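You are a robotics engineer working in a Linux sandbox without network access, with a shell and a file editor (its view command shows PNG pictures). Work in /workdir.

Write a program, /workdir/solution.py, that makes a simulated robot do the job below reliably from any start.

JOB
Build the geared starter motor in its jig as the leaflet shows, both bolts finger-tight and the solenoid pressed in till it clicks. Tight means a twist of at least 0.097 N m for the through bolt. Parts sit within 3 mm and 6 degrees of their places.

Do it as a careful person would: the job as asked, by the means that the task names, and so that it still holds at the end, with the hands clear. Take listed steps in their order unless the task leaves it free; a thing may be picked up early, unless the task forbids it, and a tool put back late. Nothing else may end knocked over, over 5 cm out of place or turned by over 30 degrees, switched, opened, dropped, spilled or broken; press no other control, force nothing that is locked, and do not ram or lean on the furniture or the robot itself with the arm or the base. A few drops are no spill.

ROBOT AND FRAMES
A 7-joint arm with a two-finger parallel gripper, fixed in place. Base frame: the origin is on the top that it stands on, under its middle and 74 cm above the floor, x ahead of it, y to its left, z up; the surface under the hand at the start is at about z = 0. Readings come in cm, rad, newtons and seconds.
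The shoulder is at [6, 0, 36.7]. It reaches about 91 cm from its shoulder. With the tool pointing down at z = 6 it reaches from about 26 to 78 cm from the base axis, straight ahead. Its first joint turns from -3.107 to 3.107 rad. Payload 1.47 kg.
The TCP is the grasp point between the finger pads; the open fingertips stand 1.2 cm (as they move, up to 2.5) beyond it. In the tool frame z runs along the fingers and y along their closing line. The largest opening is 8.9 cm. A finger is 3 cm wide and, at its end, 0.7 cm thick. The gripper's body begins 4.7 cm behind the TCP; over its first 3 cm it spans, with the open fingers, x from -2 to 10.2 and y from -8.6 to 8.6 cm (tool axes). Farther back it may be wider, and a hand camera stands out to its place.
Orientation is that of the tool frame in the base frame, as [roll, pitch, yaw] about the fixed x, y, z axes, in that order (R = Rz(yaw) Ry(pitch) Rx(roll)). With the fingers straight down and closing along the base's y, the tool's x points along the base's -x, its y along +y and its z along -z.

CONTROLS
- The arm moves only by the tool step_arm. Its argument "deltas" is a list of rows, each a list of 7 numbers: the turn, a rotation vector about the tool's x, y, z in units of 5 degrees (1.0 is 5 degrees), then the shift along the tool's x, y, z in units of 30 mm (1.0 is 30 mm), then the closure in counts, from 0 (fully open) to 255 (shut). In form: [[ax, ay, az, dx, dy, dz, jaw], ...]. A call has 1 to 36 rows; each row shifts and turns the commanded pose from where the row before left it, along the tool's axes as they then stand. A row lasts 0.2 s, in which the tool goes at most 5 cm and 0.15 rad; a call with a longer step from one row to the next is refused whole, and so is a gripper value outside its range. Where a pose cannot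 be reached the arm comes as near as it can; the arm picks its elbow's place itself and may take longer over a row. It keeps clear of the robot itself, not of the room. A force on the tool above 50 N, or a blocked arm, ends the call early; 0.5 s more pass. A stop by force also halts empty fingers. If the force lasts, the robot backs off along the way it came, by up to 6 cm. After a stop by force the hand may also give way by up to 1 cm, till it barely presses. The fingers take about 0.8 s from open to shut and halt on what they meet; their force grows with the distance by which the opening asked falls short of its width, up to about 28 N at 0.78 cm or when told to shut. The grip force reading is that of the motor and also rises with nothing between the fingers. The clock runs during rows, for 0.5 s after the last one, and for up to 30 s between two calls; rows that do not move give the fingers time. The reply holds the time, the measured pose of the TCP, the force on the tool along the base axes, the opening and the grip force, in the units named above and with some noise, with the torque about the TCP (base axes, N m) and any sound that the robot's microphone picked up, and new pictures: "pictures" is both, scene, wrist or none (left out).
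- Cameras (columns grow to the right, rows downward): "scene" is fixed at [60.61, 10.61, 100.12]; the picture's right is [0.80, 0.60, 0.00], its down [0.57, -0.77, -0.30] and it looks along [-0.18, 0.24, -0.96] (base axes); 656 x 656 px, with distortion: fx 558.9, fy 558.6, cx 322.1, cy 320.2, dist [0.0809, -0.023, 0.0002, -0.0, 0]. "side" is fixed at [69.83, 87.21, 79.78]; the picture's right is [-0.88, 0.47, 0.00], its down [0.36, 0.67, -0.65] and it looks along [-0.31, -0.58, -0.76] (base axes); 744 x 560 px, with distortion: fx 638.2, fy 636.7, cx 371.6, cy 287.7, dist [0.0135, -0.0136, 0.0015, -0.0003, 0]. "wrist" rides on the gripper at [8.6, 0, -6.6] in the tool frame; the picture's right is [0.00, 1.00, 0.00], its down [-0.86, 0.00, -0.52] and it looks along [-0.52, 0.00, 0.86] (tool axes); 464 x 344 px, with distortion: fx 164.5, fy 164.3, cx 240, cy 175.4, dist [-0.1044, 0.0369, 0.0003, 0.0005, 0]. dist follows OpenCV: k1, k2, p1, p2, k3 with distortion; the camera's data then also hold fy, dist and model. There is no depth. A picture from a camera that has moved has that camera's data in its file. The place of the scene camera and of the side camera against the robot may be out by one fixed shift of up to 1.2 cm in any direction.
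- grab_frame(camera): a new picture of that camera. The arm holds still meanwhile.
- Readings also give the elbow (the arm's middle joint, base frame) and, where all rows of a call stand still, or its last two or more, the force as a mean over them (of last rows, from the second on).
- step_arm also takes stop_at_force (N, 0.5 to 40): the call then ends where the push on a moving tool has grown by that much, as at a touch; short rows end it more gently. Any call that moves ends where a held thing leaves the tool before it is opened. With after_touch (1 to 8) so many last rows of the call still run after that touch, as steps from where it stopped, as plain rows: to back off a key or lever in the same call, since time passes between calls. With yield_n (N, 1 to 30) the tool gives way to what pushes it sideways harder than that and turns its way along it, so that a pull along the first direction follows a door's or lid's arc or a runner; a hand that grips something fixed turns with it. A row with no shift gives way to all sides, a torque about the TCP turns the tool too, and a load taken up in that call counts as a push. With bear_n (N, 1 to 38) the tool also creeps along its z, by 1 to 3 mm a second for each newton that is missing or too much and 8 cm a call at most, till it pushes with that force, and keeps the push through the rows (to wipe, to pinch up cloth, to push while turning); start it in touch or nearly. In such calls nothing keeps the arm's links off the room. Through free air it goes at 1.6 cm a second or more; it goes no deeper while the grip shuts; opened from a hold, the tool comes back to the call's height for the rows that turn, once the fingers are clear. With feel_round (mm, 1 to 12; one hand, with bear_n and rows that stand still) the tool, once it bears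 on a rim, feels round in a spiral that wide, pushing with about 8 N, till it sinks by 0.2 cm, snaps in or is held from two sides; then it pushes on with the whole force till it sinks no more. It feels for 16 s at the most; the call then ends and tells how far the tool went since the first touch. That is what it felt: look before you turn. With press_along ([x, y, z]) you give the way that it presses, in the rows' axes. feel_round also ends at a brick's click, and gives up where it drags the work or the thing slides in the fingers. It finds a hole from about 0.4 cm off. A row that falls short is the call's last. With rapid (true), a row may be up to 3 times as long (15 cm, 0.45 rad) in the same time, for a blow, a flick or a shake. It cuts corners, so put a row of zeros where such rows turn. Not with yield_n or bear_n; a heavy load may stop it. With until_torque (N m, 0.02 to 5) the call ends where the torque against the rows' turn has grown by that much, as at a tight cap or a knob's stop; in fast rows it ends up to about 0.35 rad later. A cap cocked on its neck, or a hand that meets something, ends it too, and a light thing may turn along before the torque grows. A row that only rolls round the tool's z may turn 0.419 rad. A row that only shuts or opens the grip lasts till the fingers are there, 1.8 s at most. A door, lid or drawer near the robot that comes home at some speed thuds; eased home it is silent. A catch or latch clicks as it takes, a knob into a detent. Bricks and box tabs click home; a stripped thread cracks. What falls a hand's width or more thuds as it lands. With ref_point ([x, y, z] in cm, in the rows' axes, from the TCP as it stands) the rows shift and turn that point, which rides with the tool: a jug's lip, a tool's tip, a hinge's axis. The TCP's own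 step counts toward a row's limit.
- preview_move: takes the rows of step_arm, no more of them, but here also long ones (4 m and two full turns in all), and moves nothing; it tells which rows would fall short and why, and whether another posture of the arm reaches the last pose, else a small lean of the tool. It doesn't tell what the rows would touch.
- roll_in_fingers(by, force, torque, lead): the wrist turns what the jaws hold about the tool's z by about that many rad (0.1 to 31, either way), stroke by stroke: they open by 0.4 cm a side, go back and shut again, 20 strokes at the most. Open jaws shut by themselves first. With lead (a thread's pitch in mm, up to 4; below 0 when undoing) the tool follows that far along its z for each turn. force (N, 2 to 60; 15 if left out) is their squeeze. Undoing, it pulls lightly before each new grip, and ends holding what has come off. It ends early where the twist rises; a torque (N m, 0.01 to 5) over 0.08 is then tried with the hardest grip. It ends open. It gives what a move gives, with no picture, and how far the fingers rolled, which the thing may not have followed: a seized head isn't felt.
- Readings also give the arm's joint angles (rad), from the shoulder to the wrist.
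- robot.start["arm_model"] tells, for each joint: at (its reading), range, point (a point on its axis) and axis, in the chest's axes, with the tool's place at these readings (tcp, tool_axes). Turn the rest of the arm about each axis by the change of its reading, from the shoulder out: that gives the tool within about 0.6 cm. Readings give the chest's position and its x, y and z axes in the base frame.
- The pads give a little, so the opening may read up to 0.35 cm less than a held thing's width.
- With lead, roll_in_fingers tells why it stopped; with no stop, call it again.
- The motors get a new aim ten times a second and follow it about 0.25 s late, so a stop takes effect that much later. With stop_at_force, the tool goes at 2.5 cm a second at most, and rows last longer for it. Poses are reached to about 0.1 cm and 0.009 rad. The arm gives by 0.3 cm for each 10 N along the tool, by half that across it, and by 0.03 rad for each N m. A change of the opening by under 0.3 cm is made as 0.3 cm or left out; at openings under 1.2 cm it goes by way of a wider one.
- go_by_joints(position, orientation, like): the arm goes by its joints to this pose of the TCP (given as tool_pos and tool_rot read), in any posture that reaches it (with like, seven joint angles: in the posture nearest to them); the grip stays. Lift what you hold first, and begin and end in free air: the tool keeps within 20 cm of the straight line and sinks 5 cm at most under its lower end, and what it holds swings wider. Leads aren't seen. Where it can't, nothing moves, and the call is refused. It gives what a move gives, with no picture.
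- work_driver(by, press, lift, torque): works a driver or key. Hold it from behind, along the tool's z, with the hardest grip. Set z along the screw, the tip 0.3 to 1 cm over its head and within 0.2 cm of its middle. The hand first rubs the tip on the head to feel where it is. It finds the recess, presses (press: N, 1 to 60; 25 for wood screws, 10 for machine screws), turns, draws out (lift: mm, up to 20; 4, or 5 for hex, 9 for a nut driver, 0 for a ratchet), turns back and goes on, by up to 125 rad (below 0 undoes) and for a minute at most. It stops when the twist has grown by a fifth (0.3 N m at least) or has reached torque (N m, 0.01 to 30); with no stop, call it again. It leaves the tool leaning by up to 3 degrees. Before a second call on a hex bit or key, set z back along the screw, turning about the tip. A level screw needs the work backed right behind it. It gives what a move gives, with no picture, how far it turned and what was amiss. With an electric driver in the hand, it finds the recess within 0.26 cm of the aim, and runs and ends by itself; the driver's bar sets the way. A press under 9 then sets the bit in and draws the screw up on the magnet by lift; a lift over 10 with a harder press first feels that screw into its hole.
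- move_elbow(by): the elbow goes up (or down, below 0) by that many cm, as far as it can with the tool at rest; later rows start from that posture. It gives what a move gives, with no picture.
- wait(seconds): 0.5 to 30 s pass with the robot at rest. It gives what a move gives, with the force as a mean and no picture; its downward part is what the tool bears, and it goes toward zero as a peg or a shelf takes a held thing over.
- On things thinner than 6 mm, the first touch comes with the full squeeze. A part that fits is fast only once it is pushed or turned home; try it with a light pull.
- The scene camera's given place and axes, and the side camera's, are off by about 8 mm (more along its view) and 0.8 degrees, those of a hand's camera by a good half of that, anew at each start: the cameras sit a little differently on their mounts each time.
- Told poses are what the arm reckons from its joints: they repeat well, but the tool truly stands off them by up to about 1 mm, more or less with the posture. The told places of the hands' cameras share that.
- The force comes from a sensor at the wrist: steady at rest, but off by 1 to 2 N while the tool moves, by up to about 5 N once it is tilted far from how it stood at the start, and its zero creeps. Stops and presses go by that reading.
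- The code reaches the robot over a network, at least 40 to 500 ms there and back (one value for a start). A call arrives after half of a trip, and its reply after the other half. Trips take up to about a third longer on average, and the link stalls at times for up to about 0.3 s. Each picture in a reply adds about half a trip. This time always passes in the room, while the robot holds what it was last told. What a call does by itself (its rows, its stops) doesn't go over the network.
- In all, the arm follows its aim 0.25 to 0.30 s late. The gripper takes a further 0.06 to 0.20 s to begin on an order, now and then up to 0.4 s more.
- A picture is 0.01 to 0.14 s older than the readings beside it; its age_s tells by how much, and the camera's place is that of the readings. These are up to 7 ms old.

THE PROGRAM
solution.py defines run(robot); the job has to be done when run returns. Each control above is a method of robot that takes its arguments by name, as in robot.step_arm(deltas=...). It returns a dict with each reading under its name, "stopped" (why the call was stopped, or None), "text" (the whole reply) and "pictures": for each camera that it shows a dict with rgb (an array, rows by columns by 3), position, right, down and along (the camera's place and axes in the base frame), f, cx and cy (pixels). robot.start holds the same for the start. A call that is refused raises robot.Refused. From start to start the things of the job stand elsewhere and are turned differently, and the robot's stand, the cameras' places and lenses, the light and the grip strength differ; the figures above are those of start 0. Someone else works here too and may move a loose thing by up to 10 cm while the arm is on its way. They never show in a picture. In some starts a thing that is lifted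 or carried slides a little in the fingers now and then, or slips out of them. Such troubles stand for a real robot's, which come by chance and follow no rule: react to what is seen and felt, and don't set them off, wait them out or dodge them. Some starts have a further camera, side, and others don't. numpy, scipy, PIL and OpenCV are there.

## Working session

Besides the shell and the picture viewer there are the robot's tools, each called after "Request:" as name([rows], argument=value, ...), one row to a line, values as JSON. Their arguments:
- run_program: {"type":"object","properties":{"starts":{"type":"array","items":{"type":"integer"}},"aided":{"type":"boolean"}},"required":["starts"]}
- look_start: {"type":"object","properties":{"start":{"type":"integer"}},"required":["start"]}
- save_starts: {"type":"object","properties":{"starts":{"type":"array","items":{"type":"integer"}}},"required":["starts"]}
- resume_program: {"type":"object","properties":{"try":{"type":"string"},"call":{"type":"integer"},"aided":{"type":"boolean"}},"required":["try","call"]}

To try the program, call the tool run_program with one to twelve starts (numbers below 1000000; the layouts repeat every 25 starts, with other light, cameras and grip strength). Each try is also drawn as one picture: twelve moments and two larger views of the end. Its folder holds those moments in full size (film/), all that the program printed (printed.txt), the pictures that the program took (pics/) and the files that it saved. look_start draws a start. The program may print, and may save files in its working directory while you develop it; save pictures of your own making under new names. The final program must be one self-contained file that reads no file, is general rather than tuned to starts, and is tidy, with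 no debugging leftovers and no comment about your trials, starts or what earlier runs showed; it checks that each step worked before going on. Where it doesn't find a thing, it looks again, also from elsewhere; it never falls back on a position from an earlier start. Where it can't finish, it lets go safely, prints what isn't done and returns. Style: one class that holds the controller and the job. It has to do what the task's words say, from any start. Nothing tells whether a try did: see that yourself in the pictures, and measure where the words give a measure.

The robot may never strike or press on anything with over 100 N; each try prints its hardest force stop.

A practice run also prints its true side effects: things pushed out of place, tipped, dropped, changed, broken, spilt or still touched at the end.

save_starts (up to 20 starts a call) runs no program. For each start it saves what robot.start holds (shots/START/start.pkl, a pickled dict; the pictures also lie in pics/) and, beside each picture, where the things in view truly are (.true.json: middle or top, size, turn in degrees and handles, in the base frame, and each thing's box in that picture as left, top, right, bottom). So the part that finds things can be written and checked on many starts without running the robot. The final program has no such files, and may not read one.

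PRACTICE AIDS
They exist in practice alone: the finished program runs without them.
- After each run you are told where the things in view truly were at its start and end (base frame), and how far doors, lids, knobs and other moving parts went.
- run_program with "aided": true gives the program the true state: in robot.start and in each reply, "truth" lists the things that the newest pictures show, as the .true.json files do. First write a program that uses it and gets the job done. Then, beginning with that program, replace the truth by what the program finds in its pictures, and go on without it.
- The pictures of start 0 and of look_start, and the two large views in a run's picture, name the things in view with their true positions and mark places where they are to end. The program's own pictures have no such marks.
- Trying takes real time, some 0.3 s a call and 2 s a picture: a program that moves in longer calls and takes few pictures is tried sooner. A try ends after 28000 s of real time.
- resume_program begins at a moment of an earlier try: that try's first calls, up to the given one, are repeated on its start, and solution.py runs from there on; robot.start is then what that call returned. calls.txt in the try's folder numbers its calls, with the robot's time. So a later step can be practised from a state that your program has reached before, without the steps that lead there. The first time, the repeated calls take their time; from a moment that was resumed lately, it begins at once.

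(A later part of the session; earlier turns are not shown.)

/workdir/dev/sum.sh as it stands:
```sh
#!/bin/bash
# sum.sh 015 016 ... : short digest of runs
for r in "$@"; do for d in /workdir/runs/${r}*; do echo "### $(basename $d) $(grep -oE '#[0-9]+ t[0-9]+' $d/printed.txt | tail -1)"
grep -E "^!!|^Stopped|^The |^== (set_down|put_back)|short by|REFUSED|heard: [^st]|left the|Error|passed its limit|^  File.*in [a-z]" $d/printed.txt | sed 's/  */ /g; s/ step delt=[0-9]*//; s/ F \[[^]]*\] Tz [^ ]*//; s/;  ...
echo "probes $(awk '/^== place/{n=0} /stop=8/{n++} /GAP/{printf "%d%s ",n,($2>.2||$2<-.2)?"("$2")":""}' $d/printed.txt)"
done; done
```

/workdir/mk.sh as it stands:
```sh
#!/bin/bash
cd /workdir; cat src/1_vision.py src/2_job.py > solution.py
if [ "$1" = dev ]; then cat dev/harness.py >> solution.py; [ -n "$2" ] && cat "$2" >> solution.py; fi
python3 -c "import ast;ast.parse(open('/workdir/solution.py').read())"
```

Request:
resume_program(try="068_start13", call=240, aided=true)

```text
start 13: the program ran to its end; ended at 699 s after 50 calls; force stops 0; side effects: none; picture: runs/070_start13/film.png
truly, at the start (base frame, cm): drive shaft middle [58.8, 34.1, 3.5], turned 175.0 degrees; planet gear middle [47.5, 36.8, 0.5], turned 37.0 degrees; planet gear middle [80.1, 27.1, 0.5], turned -172.0 degrees; planet gear middle [57.6, 42.9, 0.5], turned -80.0 degrees; ring gear middle [82.2, 9.3, 1.2], turned -87.0 degrees; gear shield middle [49.1, 43.4, 0.7], turned 7.0 degrees; armature middle [29.0, 19.7, 7.6], turned -180.0 degrees; field casing middle [68.2, 17.9, 4.1], turned 137.0 degrees; brush plate middle [67.4, 36.4, 0.7], turned -143.0 degrees; end cover middle [79.0, 39.4, 1.6], turned -92.0 degrees; through bolt middle [19.5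, 29.2, 6.3], turned -180.0 degrees; through bolt middle [19.5, 22.8, 6.3], turned -180.0 degrees; solenoid middle [29.0, 35.3, 7.9], turned -180.0 degrees; leaflet middle [39.6, -2.2, 13.3], turned -169.0 degrees
truly, at the end (base frame, cm): drive shaft middle [46.0, 25.0, 4.5], turned -59.0 degrees; planet gear middle [46.0, 23.7, 7.5], turned -128.0 degrees; planet gear middle [44.9, 25.7, 7.5], turned -21.0 degrees; planet gear middle [47.2, 25.8, 7.5], turned -96.0 degrees; ring gear middle [46.1, 25.1, 7.2], turned -56.0 degrees; gear shield middle [46.1, 25.1, 8.8], turned -4.0 degrees; armature middle [46.0, 25.1, 11.9], turned 165.0 degrees; field casing middle [46.1, 25.1, 10.1], turned 152.0 degrees; brush plate middle [46.0, 25.1, 14.9], turned -90.0 degrees; end cover middle [46.0, 25.0, 16.1], turned 1.0 degrees; through bolt middle [19.5, 29.2, 6.3], turned -180.0 degrees; through bolt middle [42.0, 25.0, 11.9], turned -45.0 degrees; solenoid middle [29.0, 35.3, 7.9], turned -180.0 degrees; leaflet middle [39.6, -2.2, 13.3], turned -169.0 degrees
```

```bash
cd /workdir && N=14 W=110 dev/sum.sh 070; cat dev/edge.txt
```

```text
### 070_start13 #50 t699
GRASP 3 lean -30 w 0.6 in True 56
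== put_back through bolt 1 12
INSPECT 24 at [26.5 2.1 6.3] tilt 2 err [0.1 0.1 0.] 2
probes 1 6(0.59) 
[('-8/151', 'P'), ('-8/146', 'P'), ('-7/156', 'NO')] Counter({'P': 25, 'G1.0': 9, 'D': 4, 'NO': 1, 'G1.6': 1}) [('-1/43', 'P'), ('-5/132', 'P'), ('6/54', 'P'), ('3/105', 'P'), ('-11/127', 'P'), ('2/54', 'P'), ('1/39', 'P'), ('3/148', 'P'), ('5/158', 'P'), ('-7/53', 'P'), ('3/32', 'P'), ('0/30', 'P'), ('-11/10', 'NO'), ('-10/38', 'P'), ('5/53', 'P'), ('-2/127', 'P'), ('1/127', 'P'), ('1/106', 'P'), ('-2/23', 'P'), ('-13/139', 'P'), ('-5/37', 'P'), ('-11/63', 'P'), ('-8/146', 'P'), ('-1/62', 'P'), ('-1/57', 'P'), ('-2/16', 'P')]
```

```bash
cd /workdir && pkill -f t_edge; ./mk.sh && cp solution.py dev/solution_071.py && rm -rf src_071 && cp -r src src_071; awk 'length>110' solution.py | wc -l; grep -c "HARNESS\|truth\|pickle" solution.py
```

```text
0
0
```

Request:
run_program(starts=[146,147,148,149,150,151,152,153,154,155,156,157])

```text
start 146: the program ran to its end; ended at 974 s after 313 calls; force stops 0; side effects: none; picture: runs/071_start146/film.png
truly, at the start (base frame, cm): drive shaft middle [31.0, 46.7, 3.5], turned 90.0 degrees; planet gear middle [34.9, 28.3, 0.5], turned -140.0 degrees; planet gear middle [41.0, 47.1, 0.5], turned -148.0 degrees; planet gear middle [52.8, 37.6, 0.5], turned -154.0 degrees; ring gear middle [60.6, 33.9, 1.2], turned -149.0 degrees; gear shield middle [75.6, 5.0, 0.7], turned 147.0 degrees; armature middle [29.0, 19.7, 7.6], turned -180.0 degrees; field casing middle [59.1, 18.6, 4.1], turned -33.0 degrees; brush plate middle [40.0, 39.3, 0.7], turned 158.0 degrees; end cover middle [79.8, 27.1, 1.6], turned 155.0 degrees; through bolt middle [19.5, 29.2, 6.3], turned -180.0 degrees; through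 bolt middle [19.5, 22.8, 6.3], turned -180.0 degrees; solenoid middle [29.0, 35.3, 7.9], turned -180.0 degrees; leaflet middle [47.1, 1.7, 13.3], turned 178.0 degrees
truly, at the end (base frame, cm): drive shaft middle [46.0, 25.0, 4.5], turned 60.0 degrees; planet gear middle [46.0, 23.7, 7.5], turned 130.0 degrees; planet gear middle [47.2, 25.7, 7.5], turned -163.0 degrees; planet gear middle [44.9, 25.7, 7.5], turned -80.0 degrees; ring gear middle [46.0, 25.0, 7.2], turned -163.0 degrees; gear shield middle [46.0, 25.0, 8.8], turned -173.0 degrees; armature middle [46.0, 25.0, 11.9], turned 165.0 degrees; field casing middle [46.0, 25.1, 10.1], turned -17.0 degrees; brush plate middle [46.1, 25.0, 14.9], turned 180.0 degrees; end cover middle [46.0, 25.0, 16.1], turned 180.0 degrees; through bolt middle [50.0, 25.0, 11.3], turned 77.0 degrees; through bolt middle [42.0, 25.0, 11.3], turned 112.0 degrees; solenoid middle [46.0, 30.6, 8.5], turned 179.0 degrees; leaflet middle [47.1, 1.7, 13.3], turned 178.0 degrees
The starter motor is built.

start 147: the program ran to its end; ended at 1053 s after 335 calls; force stops 0; side effects: none; picture: runs/071_start147/film.png
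truly, at the start (base frame, cm): drive shaft middle [40.2, 2.5, 3.5], turned 179.0 degrees; planet gear middle [71.5, -7.7, 0.5], turned -36.0 degrees; planet gear middle [61.4, -20.8, 0.5], turned 65.0 degrees; planet gear middle [51.6, -15.1, 0.5], turned 82.0 degrees; ring gear middle [61.4, 8.9, 1.2], turned -44.0 degrees; gear shield middle [78.0, -6.4, 0.7], turned -54.0 degrees; armature middle [30.9, 4.0, 7.6], turned 135.0 degrees; field casing middle [61.1, -34.7, 4.1], turned -136.0 degrees; brush plate middle [72.5, -16.7, 0.7], turned -173.0 degrees; end cover middle [71.7, -30.1, 1.6], turned 128.0 degrees; through bolt middle [30.9, 17.5, 6.3], turned 135.0 degrees; through bolt middle [26.4, 12.9, 6.3], turned 135.0 degrees; solenoid middle [41.9, 15.1, 7.9], turned 135.0 degrees; leaflet middle [32.9, -22.0, 13.3], turned 139.0 degrees
truly, at the end (base frame, cm): armature middle [46.6, -4.2, 11.9], turned 166.0 degrees; field casing middle [46.7, -4.3, 10.1], turned -107.0 degrees; brush plate middle [46.7, -4.3, 14.8], turned 135.0 degrees; end cover middle [46.7, -4.3, 16.1], turned 135.0 degrees; through bolt middle [49.5, -7.1, 11.3], turned 29.0 degrees; through bolt middle [43.8, -1.4, 11.3], turned 21.0 degrees; solenoid middle [50.6, -0.3, 8.5], turned 134.0 degrees; leaflet middle [32.9, -22.0, 13.3], turned 139.0 degrees
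Trying again, as the planet gear 1 is not between the fingers.
Trying again, as the brush plate has slipped.
The starter motor is built.

start 148: the program ran to its end; ended at 1575 s after 417 calls; force stops 0; side effects: starter drive on the floor; picture: runs/071_start148/film.png
truly, at the start (base frame, cm): drive shaft middle [42.3, -18.1, 3.5], turned 2.0 degrees; planet gear middle [15.6, -24.0, 0.5], turned -83.0 degrees; planet gear middle [42.5, -44.5, 0.5], turned -47.0 degrees; planet gear middle [16.1, -37.7, 0.5], turned 88.0 degrees; ring gear middle [39.7, -37.0, 1.2], turned -170.0 degrees; gear shield middle [45.3, -64.2, 0.7], turned -17.0 degrees; armature middle [19.7, -14.0, 7.6], turned 90.0 degrees; field casing middle [27.4, -44.0, 4.1], turned -173.0 degrees; brush plate middle [41.3, -51.7, 0.7], turned -154.0 degrees; end cover middle [32.3, -63.3, 1.6], turned -13.0 degrees; through bolt middle [29.2, -4.5, 6.3], turned 90.0 degrees; through bolt middle [22.8, -4.5, 6.3], turned 90.0 degrees; solenoid middle [35.3, -14.0, 7.9], turned 90.0 degrees; leaflet middle [-3.1, -40.5, 13.3], turned 98.0 degrees
truly, at the end (base frame, cm): drive shaft middle [121.4, -69.6, -72.3], turned -179.0 degrees; planet gear middle [15.6, -24.0, 0.5], turned -83.0 degrees; planet gear middle [42.5, -44.5, 0.5], turned -47.0 degrees; planet gear middle [16.1, -37.7, 0.5], turned 88.0 degrees; ring gear middle [39.7, -37.0, 1.2], turned -170.0 degrees; gear shield middle [45.3, -64.2, 0.7], turned -17.0 degrees; armature middle [19.7, -14.0, 7.6], turned 90.0 degrees; field casing middle [27.4, -44.0, 4.1], turned -173.0 degrees; brush plate middle [41.3, -51.7, 0.7], turned -154.0 degrees; end cover middle [32.3, -63.3, 1.6], turned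 -13.0 degrees; through bolt middle [29.2, -4.5, 6.3], turned 90.0 degrees; through bolt middle [22.8, -4.5, 6.3], turned 90.0 degrees; solenoid middle [35.3, -14.0, 7.9], turned 90.0 degrees
Trying again, as no drive shaft was seen where the hand gets at it.
The drive shaft is not to be seen.
The drive shaft is not to be seen.
Stopped, as the drive shaft could not be put in. Not done: the drive shaft is not in its place; the planet gear 1 is not in its place; the planet gear 2 is not in its place; the planet gear 3 is not in its place; the ring gear is not in its place; the gear shield is not in its place; the armature is not in its place; the field casing is not in its place; the brush plate is not in its place; the end cover is not in its place; the through bolt 1 is not in its place; the through bolt 2 is not in its place; the solenoid is not in its place; the bolts are not tight; the solenoid is not pressed in.

start 149: the program ran to its end; ended at 1074 s after 342 calls; force stops 0; side effects: none; picture: runs/071_start149/film.png
truly, at the start (base frame, cm): drive shaft middle [59.1, 44.3, 3.5], turned 126.0 degrees; planet gear middle [52.2, 40.5, 0.5], turned -174.0 degrees; planet gear middle [71.0, 25.8, 0.5], turned -77.0 degrees; planet gear middle [65.3, 12.0, 0.5], turned -60.0 degrees; ring gear middle [26.8, 43.7, 1.2], turned 138.0 degrees; gear shield middle [75.5, 43.7, 0.7], turned -54.0 degrees; armature middle [29.0, 19.7, 7.6], turned -180.0 degrees; field casing middle [79.7, 12.9, 4.1], turned -49.0 degrees; brush plate middle [60.2, 29.3, 0.7], turned 165.0 degrees; end cover middle [81.8, 30.4, 1.6], turned 174.0 degrees; through bolt middle [19.5, 29.2, 6.3], turned -180.0 degrees; through bolt middle [19.5, 22.8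, 6.3], turned -180.0 degrees; solenoid middle [29.0, 35.3, 7.9], turned -180.0 degrees; leaflet middle [42.9, -3.2, 13.3], turned 173.0 degrees
truly, at the end (base frame, cm): drive shaft middle [46.0, 25.0, 4.5], turned 179.0 degrees; planet gear middle [47.2, 25.7, 7.5], turned 174.0 degrees; planet gear middle [46.0, 23.7, 7.5], turned -2.0 degrees; planet gear middle [44.9, 25.7, 7.5], turned -105.0 degrees; ring gear middle [46.0, 25.0, 7.2], turned 63.0 degrees; gear shield middle [46.1, 25.0, 8.8], turned -6.0 degrees; armature middle [46.1, 25.0, 11.9], turned 165.0 degrees; field casing middle [46.0, 24.9, 10.1], turned -33.0 degrees; brush plate middle [46.0, 25.1, 14.8], turned 180.0 degrees; end cover middle [46.0, 25.0, 16.1], turned 180.0 degrees; through bolt middle [50.0, 25.0, 11.3], turned 73.0 degrees; through bolt middle [42.0, 25.0, 11.3], turned 95.0 degrees; solenoid middle [46.0, 30.6, 8.5], turned 178.0 degrees; leaflet middle [42.9, -3.2, 13.3], turned 173.0 degrees
Trying again, as the planet gear 1 is not between the fingers.
Trying again, as the end cover has slipped.
The starter motor is built.

start 150: the program ran to its end; ended at 1018 s after 336 calls; force stops 0; side effects: none; picture: runs/071_start150/film.png
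truly, at the start (base frame, cm): drive shaft middle [42.1, 65.5, 3.5], turned 52.0 degrees; planet gear middle [16.6, 31.4, 0.5], turned 155.0 degrees; planet gear middle [39.8, 17.5, 0.5], turned 145.0 degrees; planet gear middle [48.2, 8.9, 0.5], turned -81.0 degrees; ring gear middle [33.0, 19.2, 1.2], turned -32.0 degrees; gear shield middle [19.0, 12.4, 0.7], turned 176.0 degrees; armature middle [19.7, 51.0, 7.6], turned 90.0 degrees; field casing middle [20.1, 1.1, 4.1], turned 4.0 degrees; brush plate middle [42.2, 38.5, 0.7], turned -93.0 degrees; end cover middle [31.8, 8.4, 1.6], turned -151.0 degrees; through bolt middle [29.2, 60.5, 6.3], turned 90.0 degrees; through bolt middle [22.8, 60.5, 6.3], turned 90.0 degrees; solenoid middle [35.3, 51.0, 7.9], turned 90.0 degrees; leaflet middle [3.1, 44.1, 13.3], turned 89.0 degrees
truly, at the end (base frame, cm): armature middle [25.0, 34.1, 11.9], turned 74.0 degrees; field casing middle [25.0, 34.1, 10.1], turned 65.0 degrees; brush plate middle [25.0, 34.1, 14.9], turned -90.0 degrees; end cover middle [25.0, 34.0, 16.1], turned -91.0 degrees; through bolt middle [25.0, 30.0, 11.3], turned 140.0 degrees; through bolt middle [25.0, 38.0, 11.3], turned 54.0 degrees; solenoid middle [30.6, 34.0, 8.5], turned 89.0 degrees; leaflet middle [3.1, 44.1, 13.3], turned 89.0 degrees
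Trying again, as the brush plate has slipped.
The starter motor is built.

start 151: the program ran to its end; ended at 1029 s after 301 calls; force stops 0; side effects: none; picture: runs/071_start151/film.png
truly, at the start (base frame, cm): drive shaft middle [72.7, 19.2, 3.5], turned 82.0 degrees; planet gear middle [24.6, -16.9, 0.5], turned -15.0 degrees; planet gear middle [30.0, 7.2, 0.5], turned 167.0 degrees; planet gear middle [42.7, 21.4, 0.5], turned -125.0 degrees; ring gear middle [59.1, 1.4, 1.2], turned -130.0 degrees; gear shield middle [40.7, -23.7, 0.7], turned 142.0 degrees; armature middle [50.0, 22.2, 7.6], turned 45.0 degrees; field casing middle [30.3, -6.6, 4.1], turned -118.0 degrees; brush plate middle [50.7, -6.7, 0.7], turned 143.0 degrees; end cover middle [11.8, -17.8, 1.6], turned 10.0 degrees; through bolt middle [63.4, 22.2, 6.3], turned 45.0 degrees; through bolt middle [58.9, 26.7, 6.3], turned 45.0 degrees; solenoid middle [61.0, 11.1, 7.9], turned 45.0 degrees
truly, at the end (base frame, cm): drive shaft middle [41.8, 6.4, 4.5], turned 46.0 degrees; planet gear middle [43.1, 6.8, 7.5], turned 49.0 degrees; planet gear middle [40.8, 7.3, 7.5], turned 152.0 degrees; planet gear middle [41.4, 5.1, 7.5], turned -125.0 degrees; ring gear middle [41.8, 6.4, 7.2], turned -55.0 degrees; gear shield middle [41.8, 6.4, 8.8], turned -173.0 degrees; armature middle [41.8, 6.3, 11.9], turned 29.0 degrees; field casing middle [41.8, 6.4, 10.1], turned -87.0 degrees; brush plate middle [41.8, 6.3, 14.8], turned -135.0 degrees; end cover middle [41.7, 6.4, 16.1], turned 45.0 degrees; through bolt middle [38.9, 3.5, 11.3], turned 81.0 degrees; through bolt middle [44.5, 9.2, 11.3], turned 56.0 degrees; solenoid middle [45.7, 2.4, 8.5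], turned 45.0 degrees; leaflet middle [30.8, 31.1, 13.3], turned 37.0 degrees
The starter motor is built.

start 152: the program ran to its end; ended at 1166 s after 351 calls; force stops 0; side effects: none; picture: runs/071_start152/film.png
truly, at the start (base frame, cm): drive shaft middle [65.1, 2.4, 3.5], turned 170.0 degrees; planet gear middle [55.3, 7.0, 0.5], turned 93.0 degrees; planet gear middle [40.4, -11.7, 0.5], turned 110.0 degrees; planet gear middle [40.6, 16.9, 0.5], turned 21.0 degrees; ring gear middle [30.7, -16.9, 1.2], turned -149.0 degrees; gear shield middle [35.4, -23.8, 0.7], turned 58.0 degrees; armature middle [50.0, 22.2, 7.6], turned 45.0 degrees; field casing middle [21.0, -8.3, 4.1], turned 131.0 degrees; brush plate middle [48.1, -8.8, 0.7], turned -76.0 degrees; end cover middle [11.8, -20.2, 1.6], turned -172.0 degrees; through bolt middle [63.4, 22.2, 6.3], turned 45.0 degrees; through bolt middle [58.9, 26.7, 6.3], turned 45.0 degrees; solenoid middle [61.0, 11.1, 7.9], turned 45.0 degrees
truly, at the end (base frame, cm): field casing middle [41.9, 6.4, 10.1], turned 176.0 degrees; brush plate middle [41.8, 6.5, 14.8], turned 44.0 degrees; end cover middle [41.7, 6.4, 16.1], turned -136.0 degrees; through bolt middle [38.9, 3.5, 11.3], turned 84.0 degrees; through bolt middle [44.5, 9.2, 11.3], turned 58.0 degrees; solenoid middle [45.7, 2.4, 8.5], turned 46.0 degrees; leaflet middle [31.1, 31.3, 13.3], turned 42.0 degrees
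Trying again, as the solenoid has slipped.
The starter motor is built.

start 153: the program ran to its end; ended at 930 s after 294 calls; force stops 0; side effects: none; picture: runs/071_start153/film.png
truly, at the start (base frame, cm): drive shaft middle [27.8, -25.8, 3.5], turned 162.0 degrees; planet gear middle [38.4, -62.6, 0.5], turned 106.0 degrees; planet gear middle [34.5, -30.0, 0.5], turned 118.0 degrees; planet gear middle [16.3, -25.5, 0.5], turned -30.0 degrees; ring gear middle [35.1, -40.4, 1.2], turned -29.0 degrees; gear shield middle [30.8, -68.4, 0.7], turned -100.0 degrees; armature middle [14.7, -19.0, 7.6], turned 90.0 degrees; field casing middle [11.2, -54.3, 4.1], turned -76.0 degrees; brush plate middle [34.5, -53.4, 0.7], turned -154.0 degrees; end cover middle [17.0, -70.1, 1.6], turned 162.0 degrees; through bolt middle [24.2, -9.5, 6.3], turned 90.0 degrees; through bolt middle [17.8, -9.5, 6.3], turned 90.0 degrees; solenoid middle [30.3, -19.0, 7.9], turned 90.0 degrees
truly, at the end (base frame, cm): drive shaft middle [20.0, -36.0, 4.5], turned -149.0 degrees; planet gear middle [20.7, -34.9, 7.5], turned 31.0 degrees; planet gear middle [18.7, -36.1, 7.5], turned -107.0 degrees; planet gear middle [20.7, -37.2, 7.5], turned -135.0 degrees; ring gear middle [20.0, -36.0, 7.2], turned -88.0 degrees; gear shield middle [20.0, -36.0, 8.8], turned -98.0 degrees; armature middle [20.0, -36.0, 11.9], turned 91.0 degrees; field casing middle [20.1, -36.1, 10.1], turned -60.0 degrees; brush plate middle [20.0, -36.0, 14.8], turned -179.0 degrees; end cover middle [19.9, -36.0, 16.1], turned -90.0 degrees; through bolt middle [20.0, -40.0, 11.3], turned -12.0 degrees; through bolt middle [20.0, -32.0, 11.3], turned 21.0 degrees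; solenoid middle [25.6, -36.0, 8.5], turned 89.0 degrees; leaflet middle [-8.2, -44.9, 13.3], turned 99.0 degrees
The starter motor is built.

start 154: the program ran to its end; ended at 941 s after 290 calls; force stops 0; side effects: none; picture: runs/071_start154/film.png
truly, at the start (base frame, cm): drive shaft middle [55.1, 1.4, 3.5], turned 134.0 degrees; planet gear middle [35.6, -6.2, 0.5], turned 166.0 degrees; planet gear middle [33.3, -21.9, 0.5], turned 122.0 degrees; planet gear middle [76.5, -12.1, 0.5], turned -51.0 degrees; ring gear middle [60.1, -11.4, 1.2], turned 71.0 degrees; gear shield middle [67.8, -16.6, 0.7], turned 84.0 degrees; armature middle [27.4, -6.6, 7.6], turned 135.0 degrees; field casing middle [50.5, -31.1, 4.1], turned 85.0 degrees; brush plate middle [67.4, -33.3, 0.7], turned -86.0 degrees; end cover middle [58.5, -45.4, 1.6], turned 56.0 degrees; through bolt middle [27.4, 6.9, 6.3], turned 135.0 degrees; through bolt middle [22.8, 2.3, 6.3], turned 135.0 degrees; solenoid middle [38.4, 4.4, 7.9], turned 135.0 degrees; leaflet middle [27.2, -37.3, 13.3], turned 129.0 degrees
truly, at the end (base frame, cm): drive shaft middle [43.2, -14.9, 4.5], turned 135.0 degrees; planet gear middle [42.2, -15.8, 7.5], turned 62.0 degrees; planet gear middle [42.8, -13.6, 7.5], turned 47.0 degrees; planet gear middle [44.5, -15.2, 7.5], turned -52.0 degrees; ring gear middle [43.2, -14.9, 7.2], turned 70.0 degrees; gear shield middle [43.2, -14.8, 8.8], turned 84.0 degrees; armature middle [43.2, -14.8, 11.9], turned 134.0 degrees; field casing middle [43.2, -14.9, 10.1], turned 99.0 degrees; brush plate middle [43.2, -14.8, 14.8], turned -135.0 degrees; end cover middle [43.1, -14.8, 16.1], turned 135.0 degrees; through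 bolt middle [46.0, -17.7, 11.3], turned 28.0 degrees; through bolt middle [40.3, -12.0, 11.3], turned 67.0 degrees; solenoid middle [47.1, -10.9, 8.5], turned 135.0 degrees; leaflet middle [27.2, -37.3, 13.3], turned 129.0 degrees
The starter motor is built.

start 155: the program ran to its end; ended at 986 s after 327 calls; force stops 0; side effects: none; picture: runs/071_start155/film.png
truly, at the start (base frame, cm): drive shaft middle [45.9, 57.2, 3.5], turned -163.0 degrees; planet gear middle [26.9, 17.2, 0.5], turned -77.0 degrees; planet gear middle [41.2, 35.9, 0.5], turned 27.0 degrees; planet gear middle [15.7, 36.5, 0.5], turned 154.0 degrees; ring gear middle [47.1, 21.6, 1.2], turned -1.0 degrees; gear shield middle [30.5, 1.0, 0.7], turned -29.0 degrees; armature middle [19.7, 51.0, 7.6], turned 90.0 degrees; field casing middle [19.5, 14.0, 4.1], turned -31.0 degrees; brush plate middle [38.2, 23.6, 0.7], turned 61.0 degrees; end cover middle [43.3, 9.5, 1.6], turned 24.0 degrees; through bolt middle [29.2, 60.5, 6.3], turned 90.0 degrees; through bolt middle [22.8, 60.5, 6.3], turned 90.0 degrees; solenoid middle [35.3, 51.0, 7.9], turned 90.0 degrees; leaflet middle [-0.5, 45.0, 13.3], turned 97.0 degrees
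truly, at the end (base frame, cm): drive shaft middle [25.0, 34.0, 4.5], turned -29.0 degrees; planet gear middle [25.7, 35.3, 7.5], turned -62.0 degrees; planet gear middle [25.7, 32.9, 7.5], turned -125.0 degrees; planet gear middle [23.7, 34.0, 7.5], turned 168.0 degrees; ring gear middle [25.0, 34.1, 7.2], turned 32.0 degrees; gear shield middle [25.1, 34.0, 8.8], turned 37.0 degrees; armature middle [25.0, 34.1, 11.9], turned 74.0 degrees; field casing middle [25.0, 34.0, 10.1], turned 15.0 degrees; brush plate middle [25.1, 34.1, 14.8], turned 180.0 degrees; end cover middle [25.0, 34.0, 16.1], turned 89.0 degrees; through bolt middle [25.0, 30.0, 11.3], turned 130.0 degrees; through bolt middle [25.0, 38.0, 11.3], turned 40.0 degrees; solenoid middle [30.6, 34.0, 8.5], turned 93.0 degrees; leaflet middle [-0.5, 45.0, 13.3], turned 97.0 degrees
Trying again, as the planet gear 3 is not between the fingers.
The starter motor is built.

start 156: the program ran to its end; ended at 1043 s after 310 calls; force stops 0; side effects: none; picture: runs/071_start156/film.png
truly, at the start (base frame, cm): drive shaft middle [35.8, 13.5, 3.5], turned 81.0 degrees; planet gear middle [34.8, 4.6, 0.5], turned 90.0 degrees; planet gear middle [30.4, 1.4, 0.5], turned -142.0 degrees; planet gear middle [52.5, 38.2, 0.5], turned 66.0 degrees; ring gear middle [25.9, 11.3, 1.2], turned 34.0 degrees; gear shield middle [52.9, 13.7, 0.7], turned -42.0 degrees; armature middle [24.7, 46.0, 7.6], turned 90.0 degrees; field casing middle [19.5, 1.0, 4.1], turned 51.0 degrees; brush plate middle [48.1, 29.6, 0.7], turned 101.0 degrees; end cover middle [39.1, -5.7, 1.6], turned 179.0 degrees; through bolt middle [34.2, 55.5, 6.3], turned 90.0 degrees; through bolt middle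 [27.8, 55.5, 6.3], turned 90.0 degrees; solenoid middle [40.3, 46.0, 7.9], turned 90.0 degrees; leaflet middle [9.6, 39.6, 13.3], turned 95.0 degrees
truly, at the end (base frame, cm): drive shaft middle [30.0, 29.0, 4.5], turned -150.0 degrees; planet gear middle [30.7, 30.2, 7.5], turned 152.0 degrees; planet gear middle [30.7, 27.9, 7.5], turned -50.0 degrees; planet gear middle [28.7, 29.0, 7.5], turned 22.0 degrees; ring gear middle [30.0, 29.1, 7.2], turned 65.0 degrees; gear shield middle [30.1, 29.1, 8.8], turned -11.0 degrees; armature middle [30.1, 29.0, 11.9], turned 77.0 degrees; field casing middle [30.0, 29.1, 10.1], turned 94.0 degrees; brush plate middle [30.0, 29.1, 14.9], turned 179.0 degrees; end cover middle [30.0, 29.0, 16.1], turned -90.0 degrees; through bolt middle [30.0, 25.0, 11.3], turned 138.0 degrees; through bolt middle [30.0, 33.0, 11.3], turned 54.0 degrees; solenoid middle [35.6, 29.0, 8.5], turned 89.0 degrees; leaflet middle [9.6, 39.6, 13.3], turned 95.0 degrees
Trying again, as the brush plate has slipped.
The starter motor is built.

start 157: the program ran to its end; ended at 958 s after 327 calls; force stops 0; side effects: none; picture: runs/071_start157/film.png
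truly, at the start (base frame, cm): drive shaft middle [39.0, -4.5, 3.5], turned 108.0 degrees; planet gear middle [60.0, -12.6, 0.5], turned 114.0 degrees; planet gear middle [76.6, -17.5, 0.5], turned 141.0 degrees; planet gear middle [57.2, -18.0, 0.5], turned 8.0 degrees; ring gear middle [50.2, 4.7, 1.2], turned -94.0 degrees; gear shield middle [55.0, -6.9, 0.7], turned 88.0 degrees; armature middle [27.4, -6.6, 7.6], turned 135.0 degrees; field casing middle [51.9, -37.1, 4.1], turned 16.0 degrees; brush plate middle [68.5, -16.2, 0.7], turned 70.0 degrees; end cover middle [69.4, -31.0, 1.6], turned 125.0 degrees; through bolt middle [27.4, 6.9, 6.3], turned 135.0 degrees; through bolt middle [22.8, 2.3, 6.3], turned 135.0 degrees; solenoid middle [38.4, 4.4, 7.9], turned 135.0 degrees
truly, at the end (base frame, cm): drive shaft middle [43.2, -14.9, 4.5], turned 135.0 degrees; planet gear middle [44.5, -15.2, 7.5], turned 114.0 degrees; planet gear middle [42.8, -13.6, 7.5], turned 67.0 degrees; planet gear middle [42.2, -15.8, 7.5], turned 67.0 degrees; ring gear middle [43.2, -14.8, 7.2], turned -110.0 degrees; gear shield middle [43.2, -14.8, 8.8], turned 13.0 degrees; armature middle [43.1, -14.8, 11.9], turned 134.0 degrees; field casing middle [43.2, -14.8, 10.1], turned 31.0 degrees; brush plate middle [43.2, -14.8, 14.8], turned 45.0 degrees; end cover middle [43.1, -14.9, 16.1], turned 134.0 degrees; through bolt middle [46.0, -17.7, 11.3], turned 34.0 degrees; through bolt middle [40.3, -12.0, 11.3], turned 66.0 degrees; solenoid middle [47.1, -10.9, 8.5], turned 134.0 degrees; leaflet middle [32.4, -41.5, 13.3], turned 134.0 degrees
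Trying again, as the drive shaft has slipped.
The starter motor is built.
```

```bash
cd /workdir && cmp solution.py dev/solution_071.py && echo same && wc solution.py && ls runs/071_start148 runs/071_start148/pics runs/071_start148/film && cat runs/071_start148/printed.txt && cat runs/071_start148/calls.txt | cut -c1-200 | head -60
```

```text
same
  2214  13408 109812 solution.py
runs/071_start148:
calls.txt
film
film.png
pics
printed.txt
solution.py

runs/071_start148/film:
00_0s.png
01_33s.png
02_100s.png
03_148s.png
04_238s.png
05_351s.png
06_601s.png
07_808s.png
08_980s.png
09_1108s.png
10_1389s.png
11_1575s.png

runs/071_start148/pics:
000_scene.json
000_scene.png
000_side.json
000_side.png
000_wrist.json
000_wrist.png
002_scene.json
002_scene.png
007_scene.json
007_scene.png
008_side.json
008_side.png
009_scene.json
009_scene.png
012_wrist.json
012_wrist.png
014_wrist.json
014_wrist.png
017_wrist.json
017_wrist.png
019_wrist.json
019_wrist.png
022_wrist.json
022_wrist.png
025_wrist.json
025_wrist.png
027_wrist.json
027_wrist.png
032_wrist.json
032_wrist.png
036_wrist.json
036_wrist.png
040_wrist.json
040_wrist.png
045_wrist.json
045_wrist.png
049_scene.json
049_scene.png
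050_side.json
050_side.png
054_wrist.json
054_wrist.png
057_wrist.json
057_wrist.png
059_wrist.json
059_wrist.png
063_wrist.json
063_wrist.png
065_wrist.json
065_wrist.png
068_wrist.json
068_wrist.png
071_wrist.json
071_wrist.png
073_wrist.json
073_wrist.png
076_wrist.json
076_wrist.png
079_scene.json
079_scene.png
080_side.json
080_side.png
084_wrist.json
084_wrist.png
086_wrist.json
086_wrist.png
090_wrist.json
090_wrist.png
093_scene.json
093_scene.png
094_side.json
094_side.png
096_wrist.json
096_wrist.png
100_wrist.json
100_wrist.png
102_wrist.json
102_wrist.png
105_wrist.json
105_wrist.png
108_wrist.json
108_wrist.png
110_wrist.json
110_wrist.png
112_wrist.json
112_wrist.png
115_wrist.json
115_wrist.png
117_wrist.json
117_wrist.png
119_wrist.json
119_wrist.png
122_wrist.json
122_wrist.png
124_wrist.json
124_wrist.png
127_wrist.json
127_wrist.png
129_wrist.json
129_wrist.png
131_wrist.json
131_wrist.png
134_wrist.json
134_wrist.png
136_wrist.json
136_wrist.png
139_wrist.json
139_wrist.png
143_wrist.json
143_wrist.png
146_wrist.json
146_wrist.png
148_wrist.json
148_wrist.png
151_wrist.json
151_wrist.png
153_wrist.json
153_wrist.png
155_wrist.json
155_wrist.png
159_wrist.json
159_wrist.png
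162_wrist.json
162_wrist.png
165_wrist.json
165_wrist.png
167_wrist.json
167_wrist.png
170_wrist.json
170_wrist.png
174_wrist.json
174_wrist.png
176_wrist.json
176_wrist.png
178_wrist.json
178_wrist.png
180_wrist.json
180_wrist.png
183_wrist.json
183_wrist.png
185_wrist.json
185_wrist.png
188_wrist.json
188_wrist.png
190_wrist.json
190_wrist.png
192_wrist.json
192_wrist.png
195_wrist.json
195_wrist.png
197_wrist.json
197_wrist.png
199_wrist.json
199_wrist.png
201_wrist.json
201_wrist.png
205_wrist.json
205_wrist.png
208_wrist.json
208_wrist.png
210_wrist.json
210_wrist.png
213_wrist.json
213_wrist.png
216_wrist.json
216_wrist.png
218_wrist.json
218_wrist.png
221_wrist.json
221_wrist.png
224_wrist.json
224_wrist.png
226_wrist.json
226_wrist.png
229_wrist.json
229_wrist.png
231_wrist.json
231_wrist.png
233_wrist.json
233_wrist.png
235_wrist.json
235_wrist.png
238_wrist.json
238_wrist.png
241_wrist.json
241_wrist.png
244_wrist.json
244_wrist.png
247_wrist.json
247_wrist.png
249_wrist.json
249_wrist.png
252_wrist.json
252_wrist.png
254_wrist.json
254_wrist.png
257_scene.json
257_scene.png
258_side.json
258_side.png
260_wrist.json
260_wrist.png
262_wrist.json
262_wrist.png
264_wrist.json
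264_wrist.png
266_wrist.json
266_wrist.png
269_wrist.json
269_wrist.png
274_wrist.json
274_wrist.png
276_wrist.json
276_wrist.png
279_wrist.json
279_wrist.png
282_wrist.json
282_wrist.png
285_wrist.json
285_wrist.png
287_wrist.json
287_wrist.png
289_wrist.json
289_wrist.png
291_wrist.json
291_wrist.png
293_wrist.json
293_wrist.png
296_wrist.json
296_wrist.png
299_wrist.json
299_wrist.png
301_wrist.json
301_wrist.png
303_wrist.json
303_wrist.png
305_scene.json
305_scene.png
306_side.json
306_side.png
309_scene.json
309_scene.png
310_side.json
310_side.png
313_wrist.json
313_wrist.png
316_wrist.json
316_wrist.png
319_wrist.json
319_wrist.png
322_wrist.json
322_wrist.png
325_wrist.json
325_wrist.png
328_wrist.json
328_wrist.png
330_wrist.json
330_wrist.png
335_wrist.json
335_wrist.png
337_wrist.json
337_wrist.png
340_wrist.json
340_wrist.png
342_wrist.json
342_wrist.png
345_wrist.json
345_wrist.png
347_wrist.json
347_wrist.png
349_wrist.json
349_wrist.png
352_wrist.json
352_wrist.png
355_wrist.json
355_wrist.png
357_wrist.json
357_wrist.png
359_wrist.json
359_wrist.png
364_wrist.json
364_wrist.png
367_wrist.json
367_wrist.png
369_wrist.json
369_wrist.png
371_wrist.json
371_wrist.png
373_wrist.json
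373_wrist.png
375_wrist.json
375_wrist.png
377_wrist.json
377_wrist.png
381_wrist.json
381_wrist.png
383_wrist.json
383_wrist.png
386_wrist.json
386_wrist.png
389_wrist.json
389_wrist.png
391_wrist.json
391_wrist.png
393_wrist.json
393_wrist.png
395_wrist.json
395_wrist.png
398_wrist.json
398_wrist.png
401_wrist.json
401_wrist.png
403_wrist.json
403_wrist.png
405_wrist.json
405_wrist.png
407_wrist.json
407_wrist.png
409_wrist.json
409_wrist.png
411_wrist.json
411_wrist.png
413_wrist.json
413_wrist.png
415_wrist.json
415_wrist.png
418_wrist.json
418_wrist.png
420_wrist.json
420_wrist.png
422_wrist.json
422_wrist.png
424_wrist.json
424_wrist.png
427_wrist.json
427_wrist.png
429_wrist.json
429_wrist.png
431_wrist.json
431_wrist.png
434_wrist.json
434_wrist.png
437_wrist.json
437_wrist.png
439_wrist.json
439_wrist.png
442_wrist.json
442_wrist.png
444_wrist.json
444_wrist.png
446_wrist.json
446_wrist.png
448_wrist.json
448_wrist.png
451_wrist.json
451_wrist.png
454_wrist.json
454_wrist.png
457_wrist.json
457_wrist.png
460_wrist.json
460_wrist.png
463_wrist.json
463_wrist.png
465_wrist.json
465_wrist.png
467_wrist.json
467_wrist.png
Trying again, as no drive shaft was seen where the hand gets at it.
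The drive shaft is not to be seen.
The drive shaft is not to be seen.
Stopped, as the drive shaft could not be put in. Not done: the drive shaft is not in its place; the planet gear 1 is not in its place; the planet gear 2 is not in its place; the planet gear 3 is not in its place; the ring gear is not in its place; the gear shield is not in its place; the armature is not in its place; the field casing is not in its place; the brush plate is not in its place; the end cover is not in its place; the through bolt 1 is not in its place; the through bolt 2 is not in its place; the solenoid is not in its place; the bolts are not tight; the solenoid is not pressed in.
1 2.7 s step_arm
2 3.1 s grab_frame
3 7.2 s step_arm
4 8.5 s go_by_joints
5 11.6 s step_arm
6 12.1 s grab_frame
7 12.9 s grab_frame
8 13.8 s grab_frame
9 24.0 s step_arm
10 25.2 s step_arm
11 27.5 s step_arm
12 28.7 s step_arm
13 32.8 s step_arm
14 34.0 s step_arm
15 37.0 s step_arm
16 38.1 s step_arm
17 41.1 s step_arm
18 42.3 s step_arm
19 46.3 s step_arm
20 47.5 s step_arm
21 50.3 s step_arm
22 51.5 s step_arm
23 55.7 s step_arm
24 58.7 s step_arm
25 59.9 s step_arm
26 63.3 s step_arm
27 68.0 s step_arm
28 69.2 s step_arm
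29 72.7 s step_arm
30 75.7 s step_arm
31 76.9 s step_arm
32 80.4 s step_arm
33 83.3 s step_arm
34 85.2 s move_elbow
35 86.4 s step_arm
36 100.0 s step_arm
37 103.9 s step_arm
38 104.4 s grab_frame
39 106.8 s grab_frame
40 112.4 s step_arm
41 115.5 s step_arm
42 116.7 s step_arm
43 121.9 s step_arm
44 123.1 s step_arm
45 128.3 s step_arm
46 129.4 s step_arm
47 140.3 s step_arm
48 141.5 s step_arm
49 146.8 s step_arm
50 148.1 s step_arm
51 153.2 s step_arm
52 154.4 s step_arm
53 165.9 s step_arm
54 167.0 s step_arm
55 172.1 s step_arm
56 173.4 s step_arm
57 178.4 s step_arm
58 179.6 s step_arm
59 194.9 s step_arm
60 195.4 s grab_frame
```

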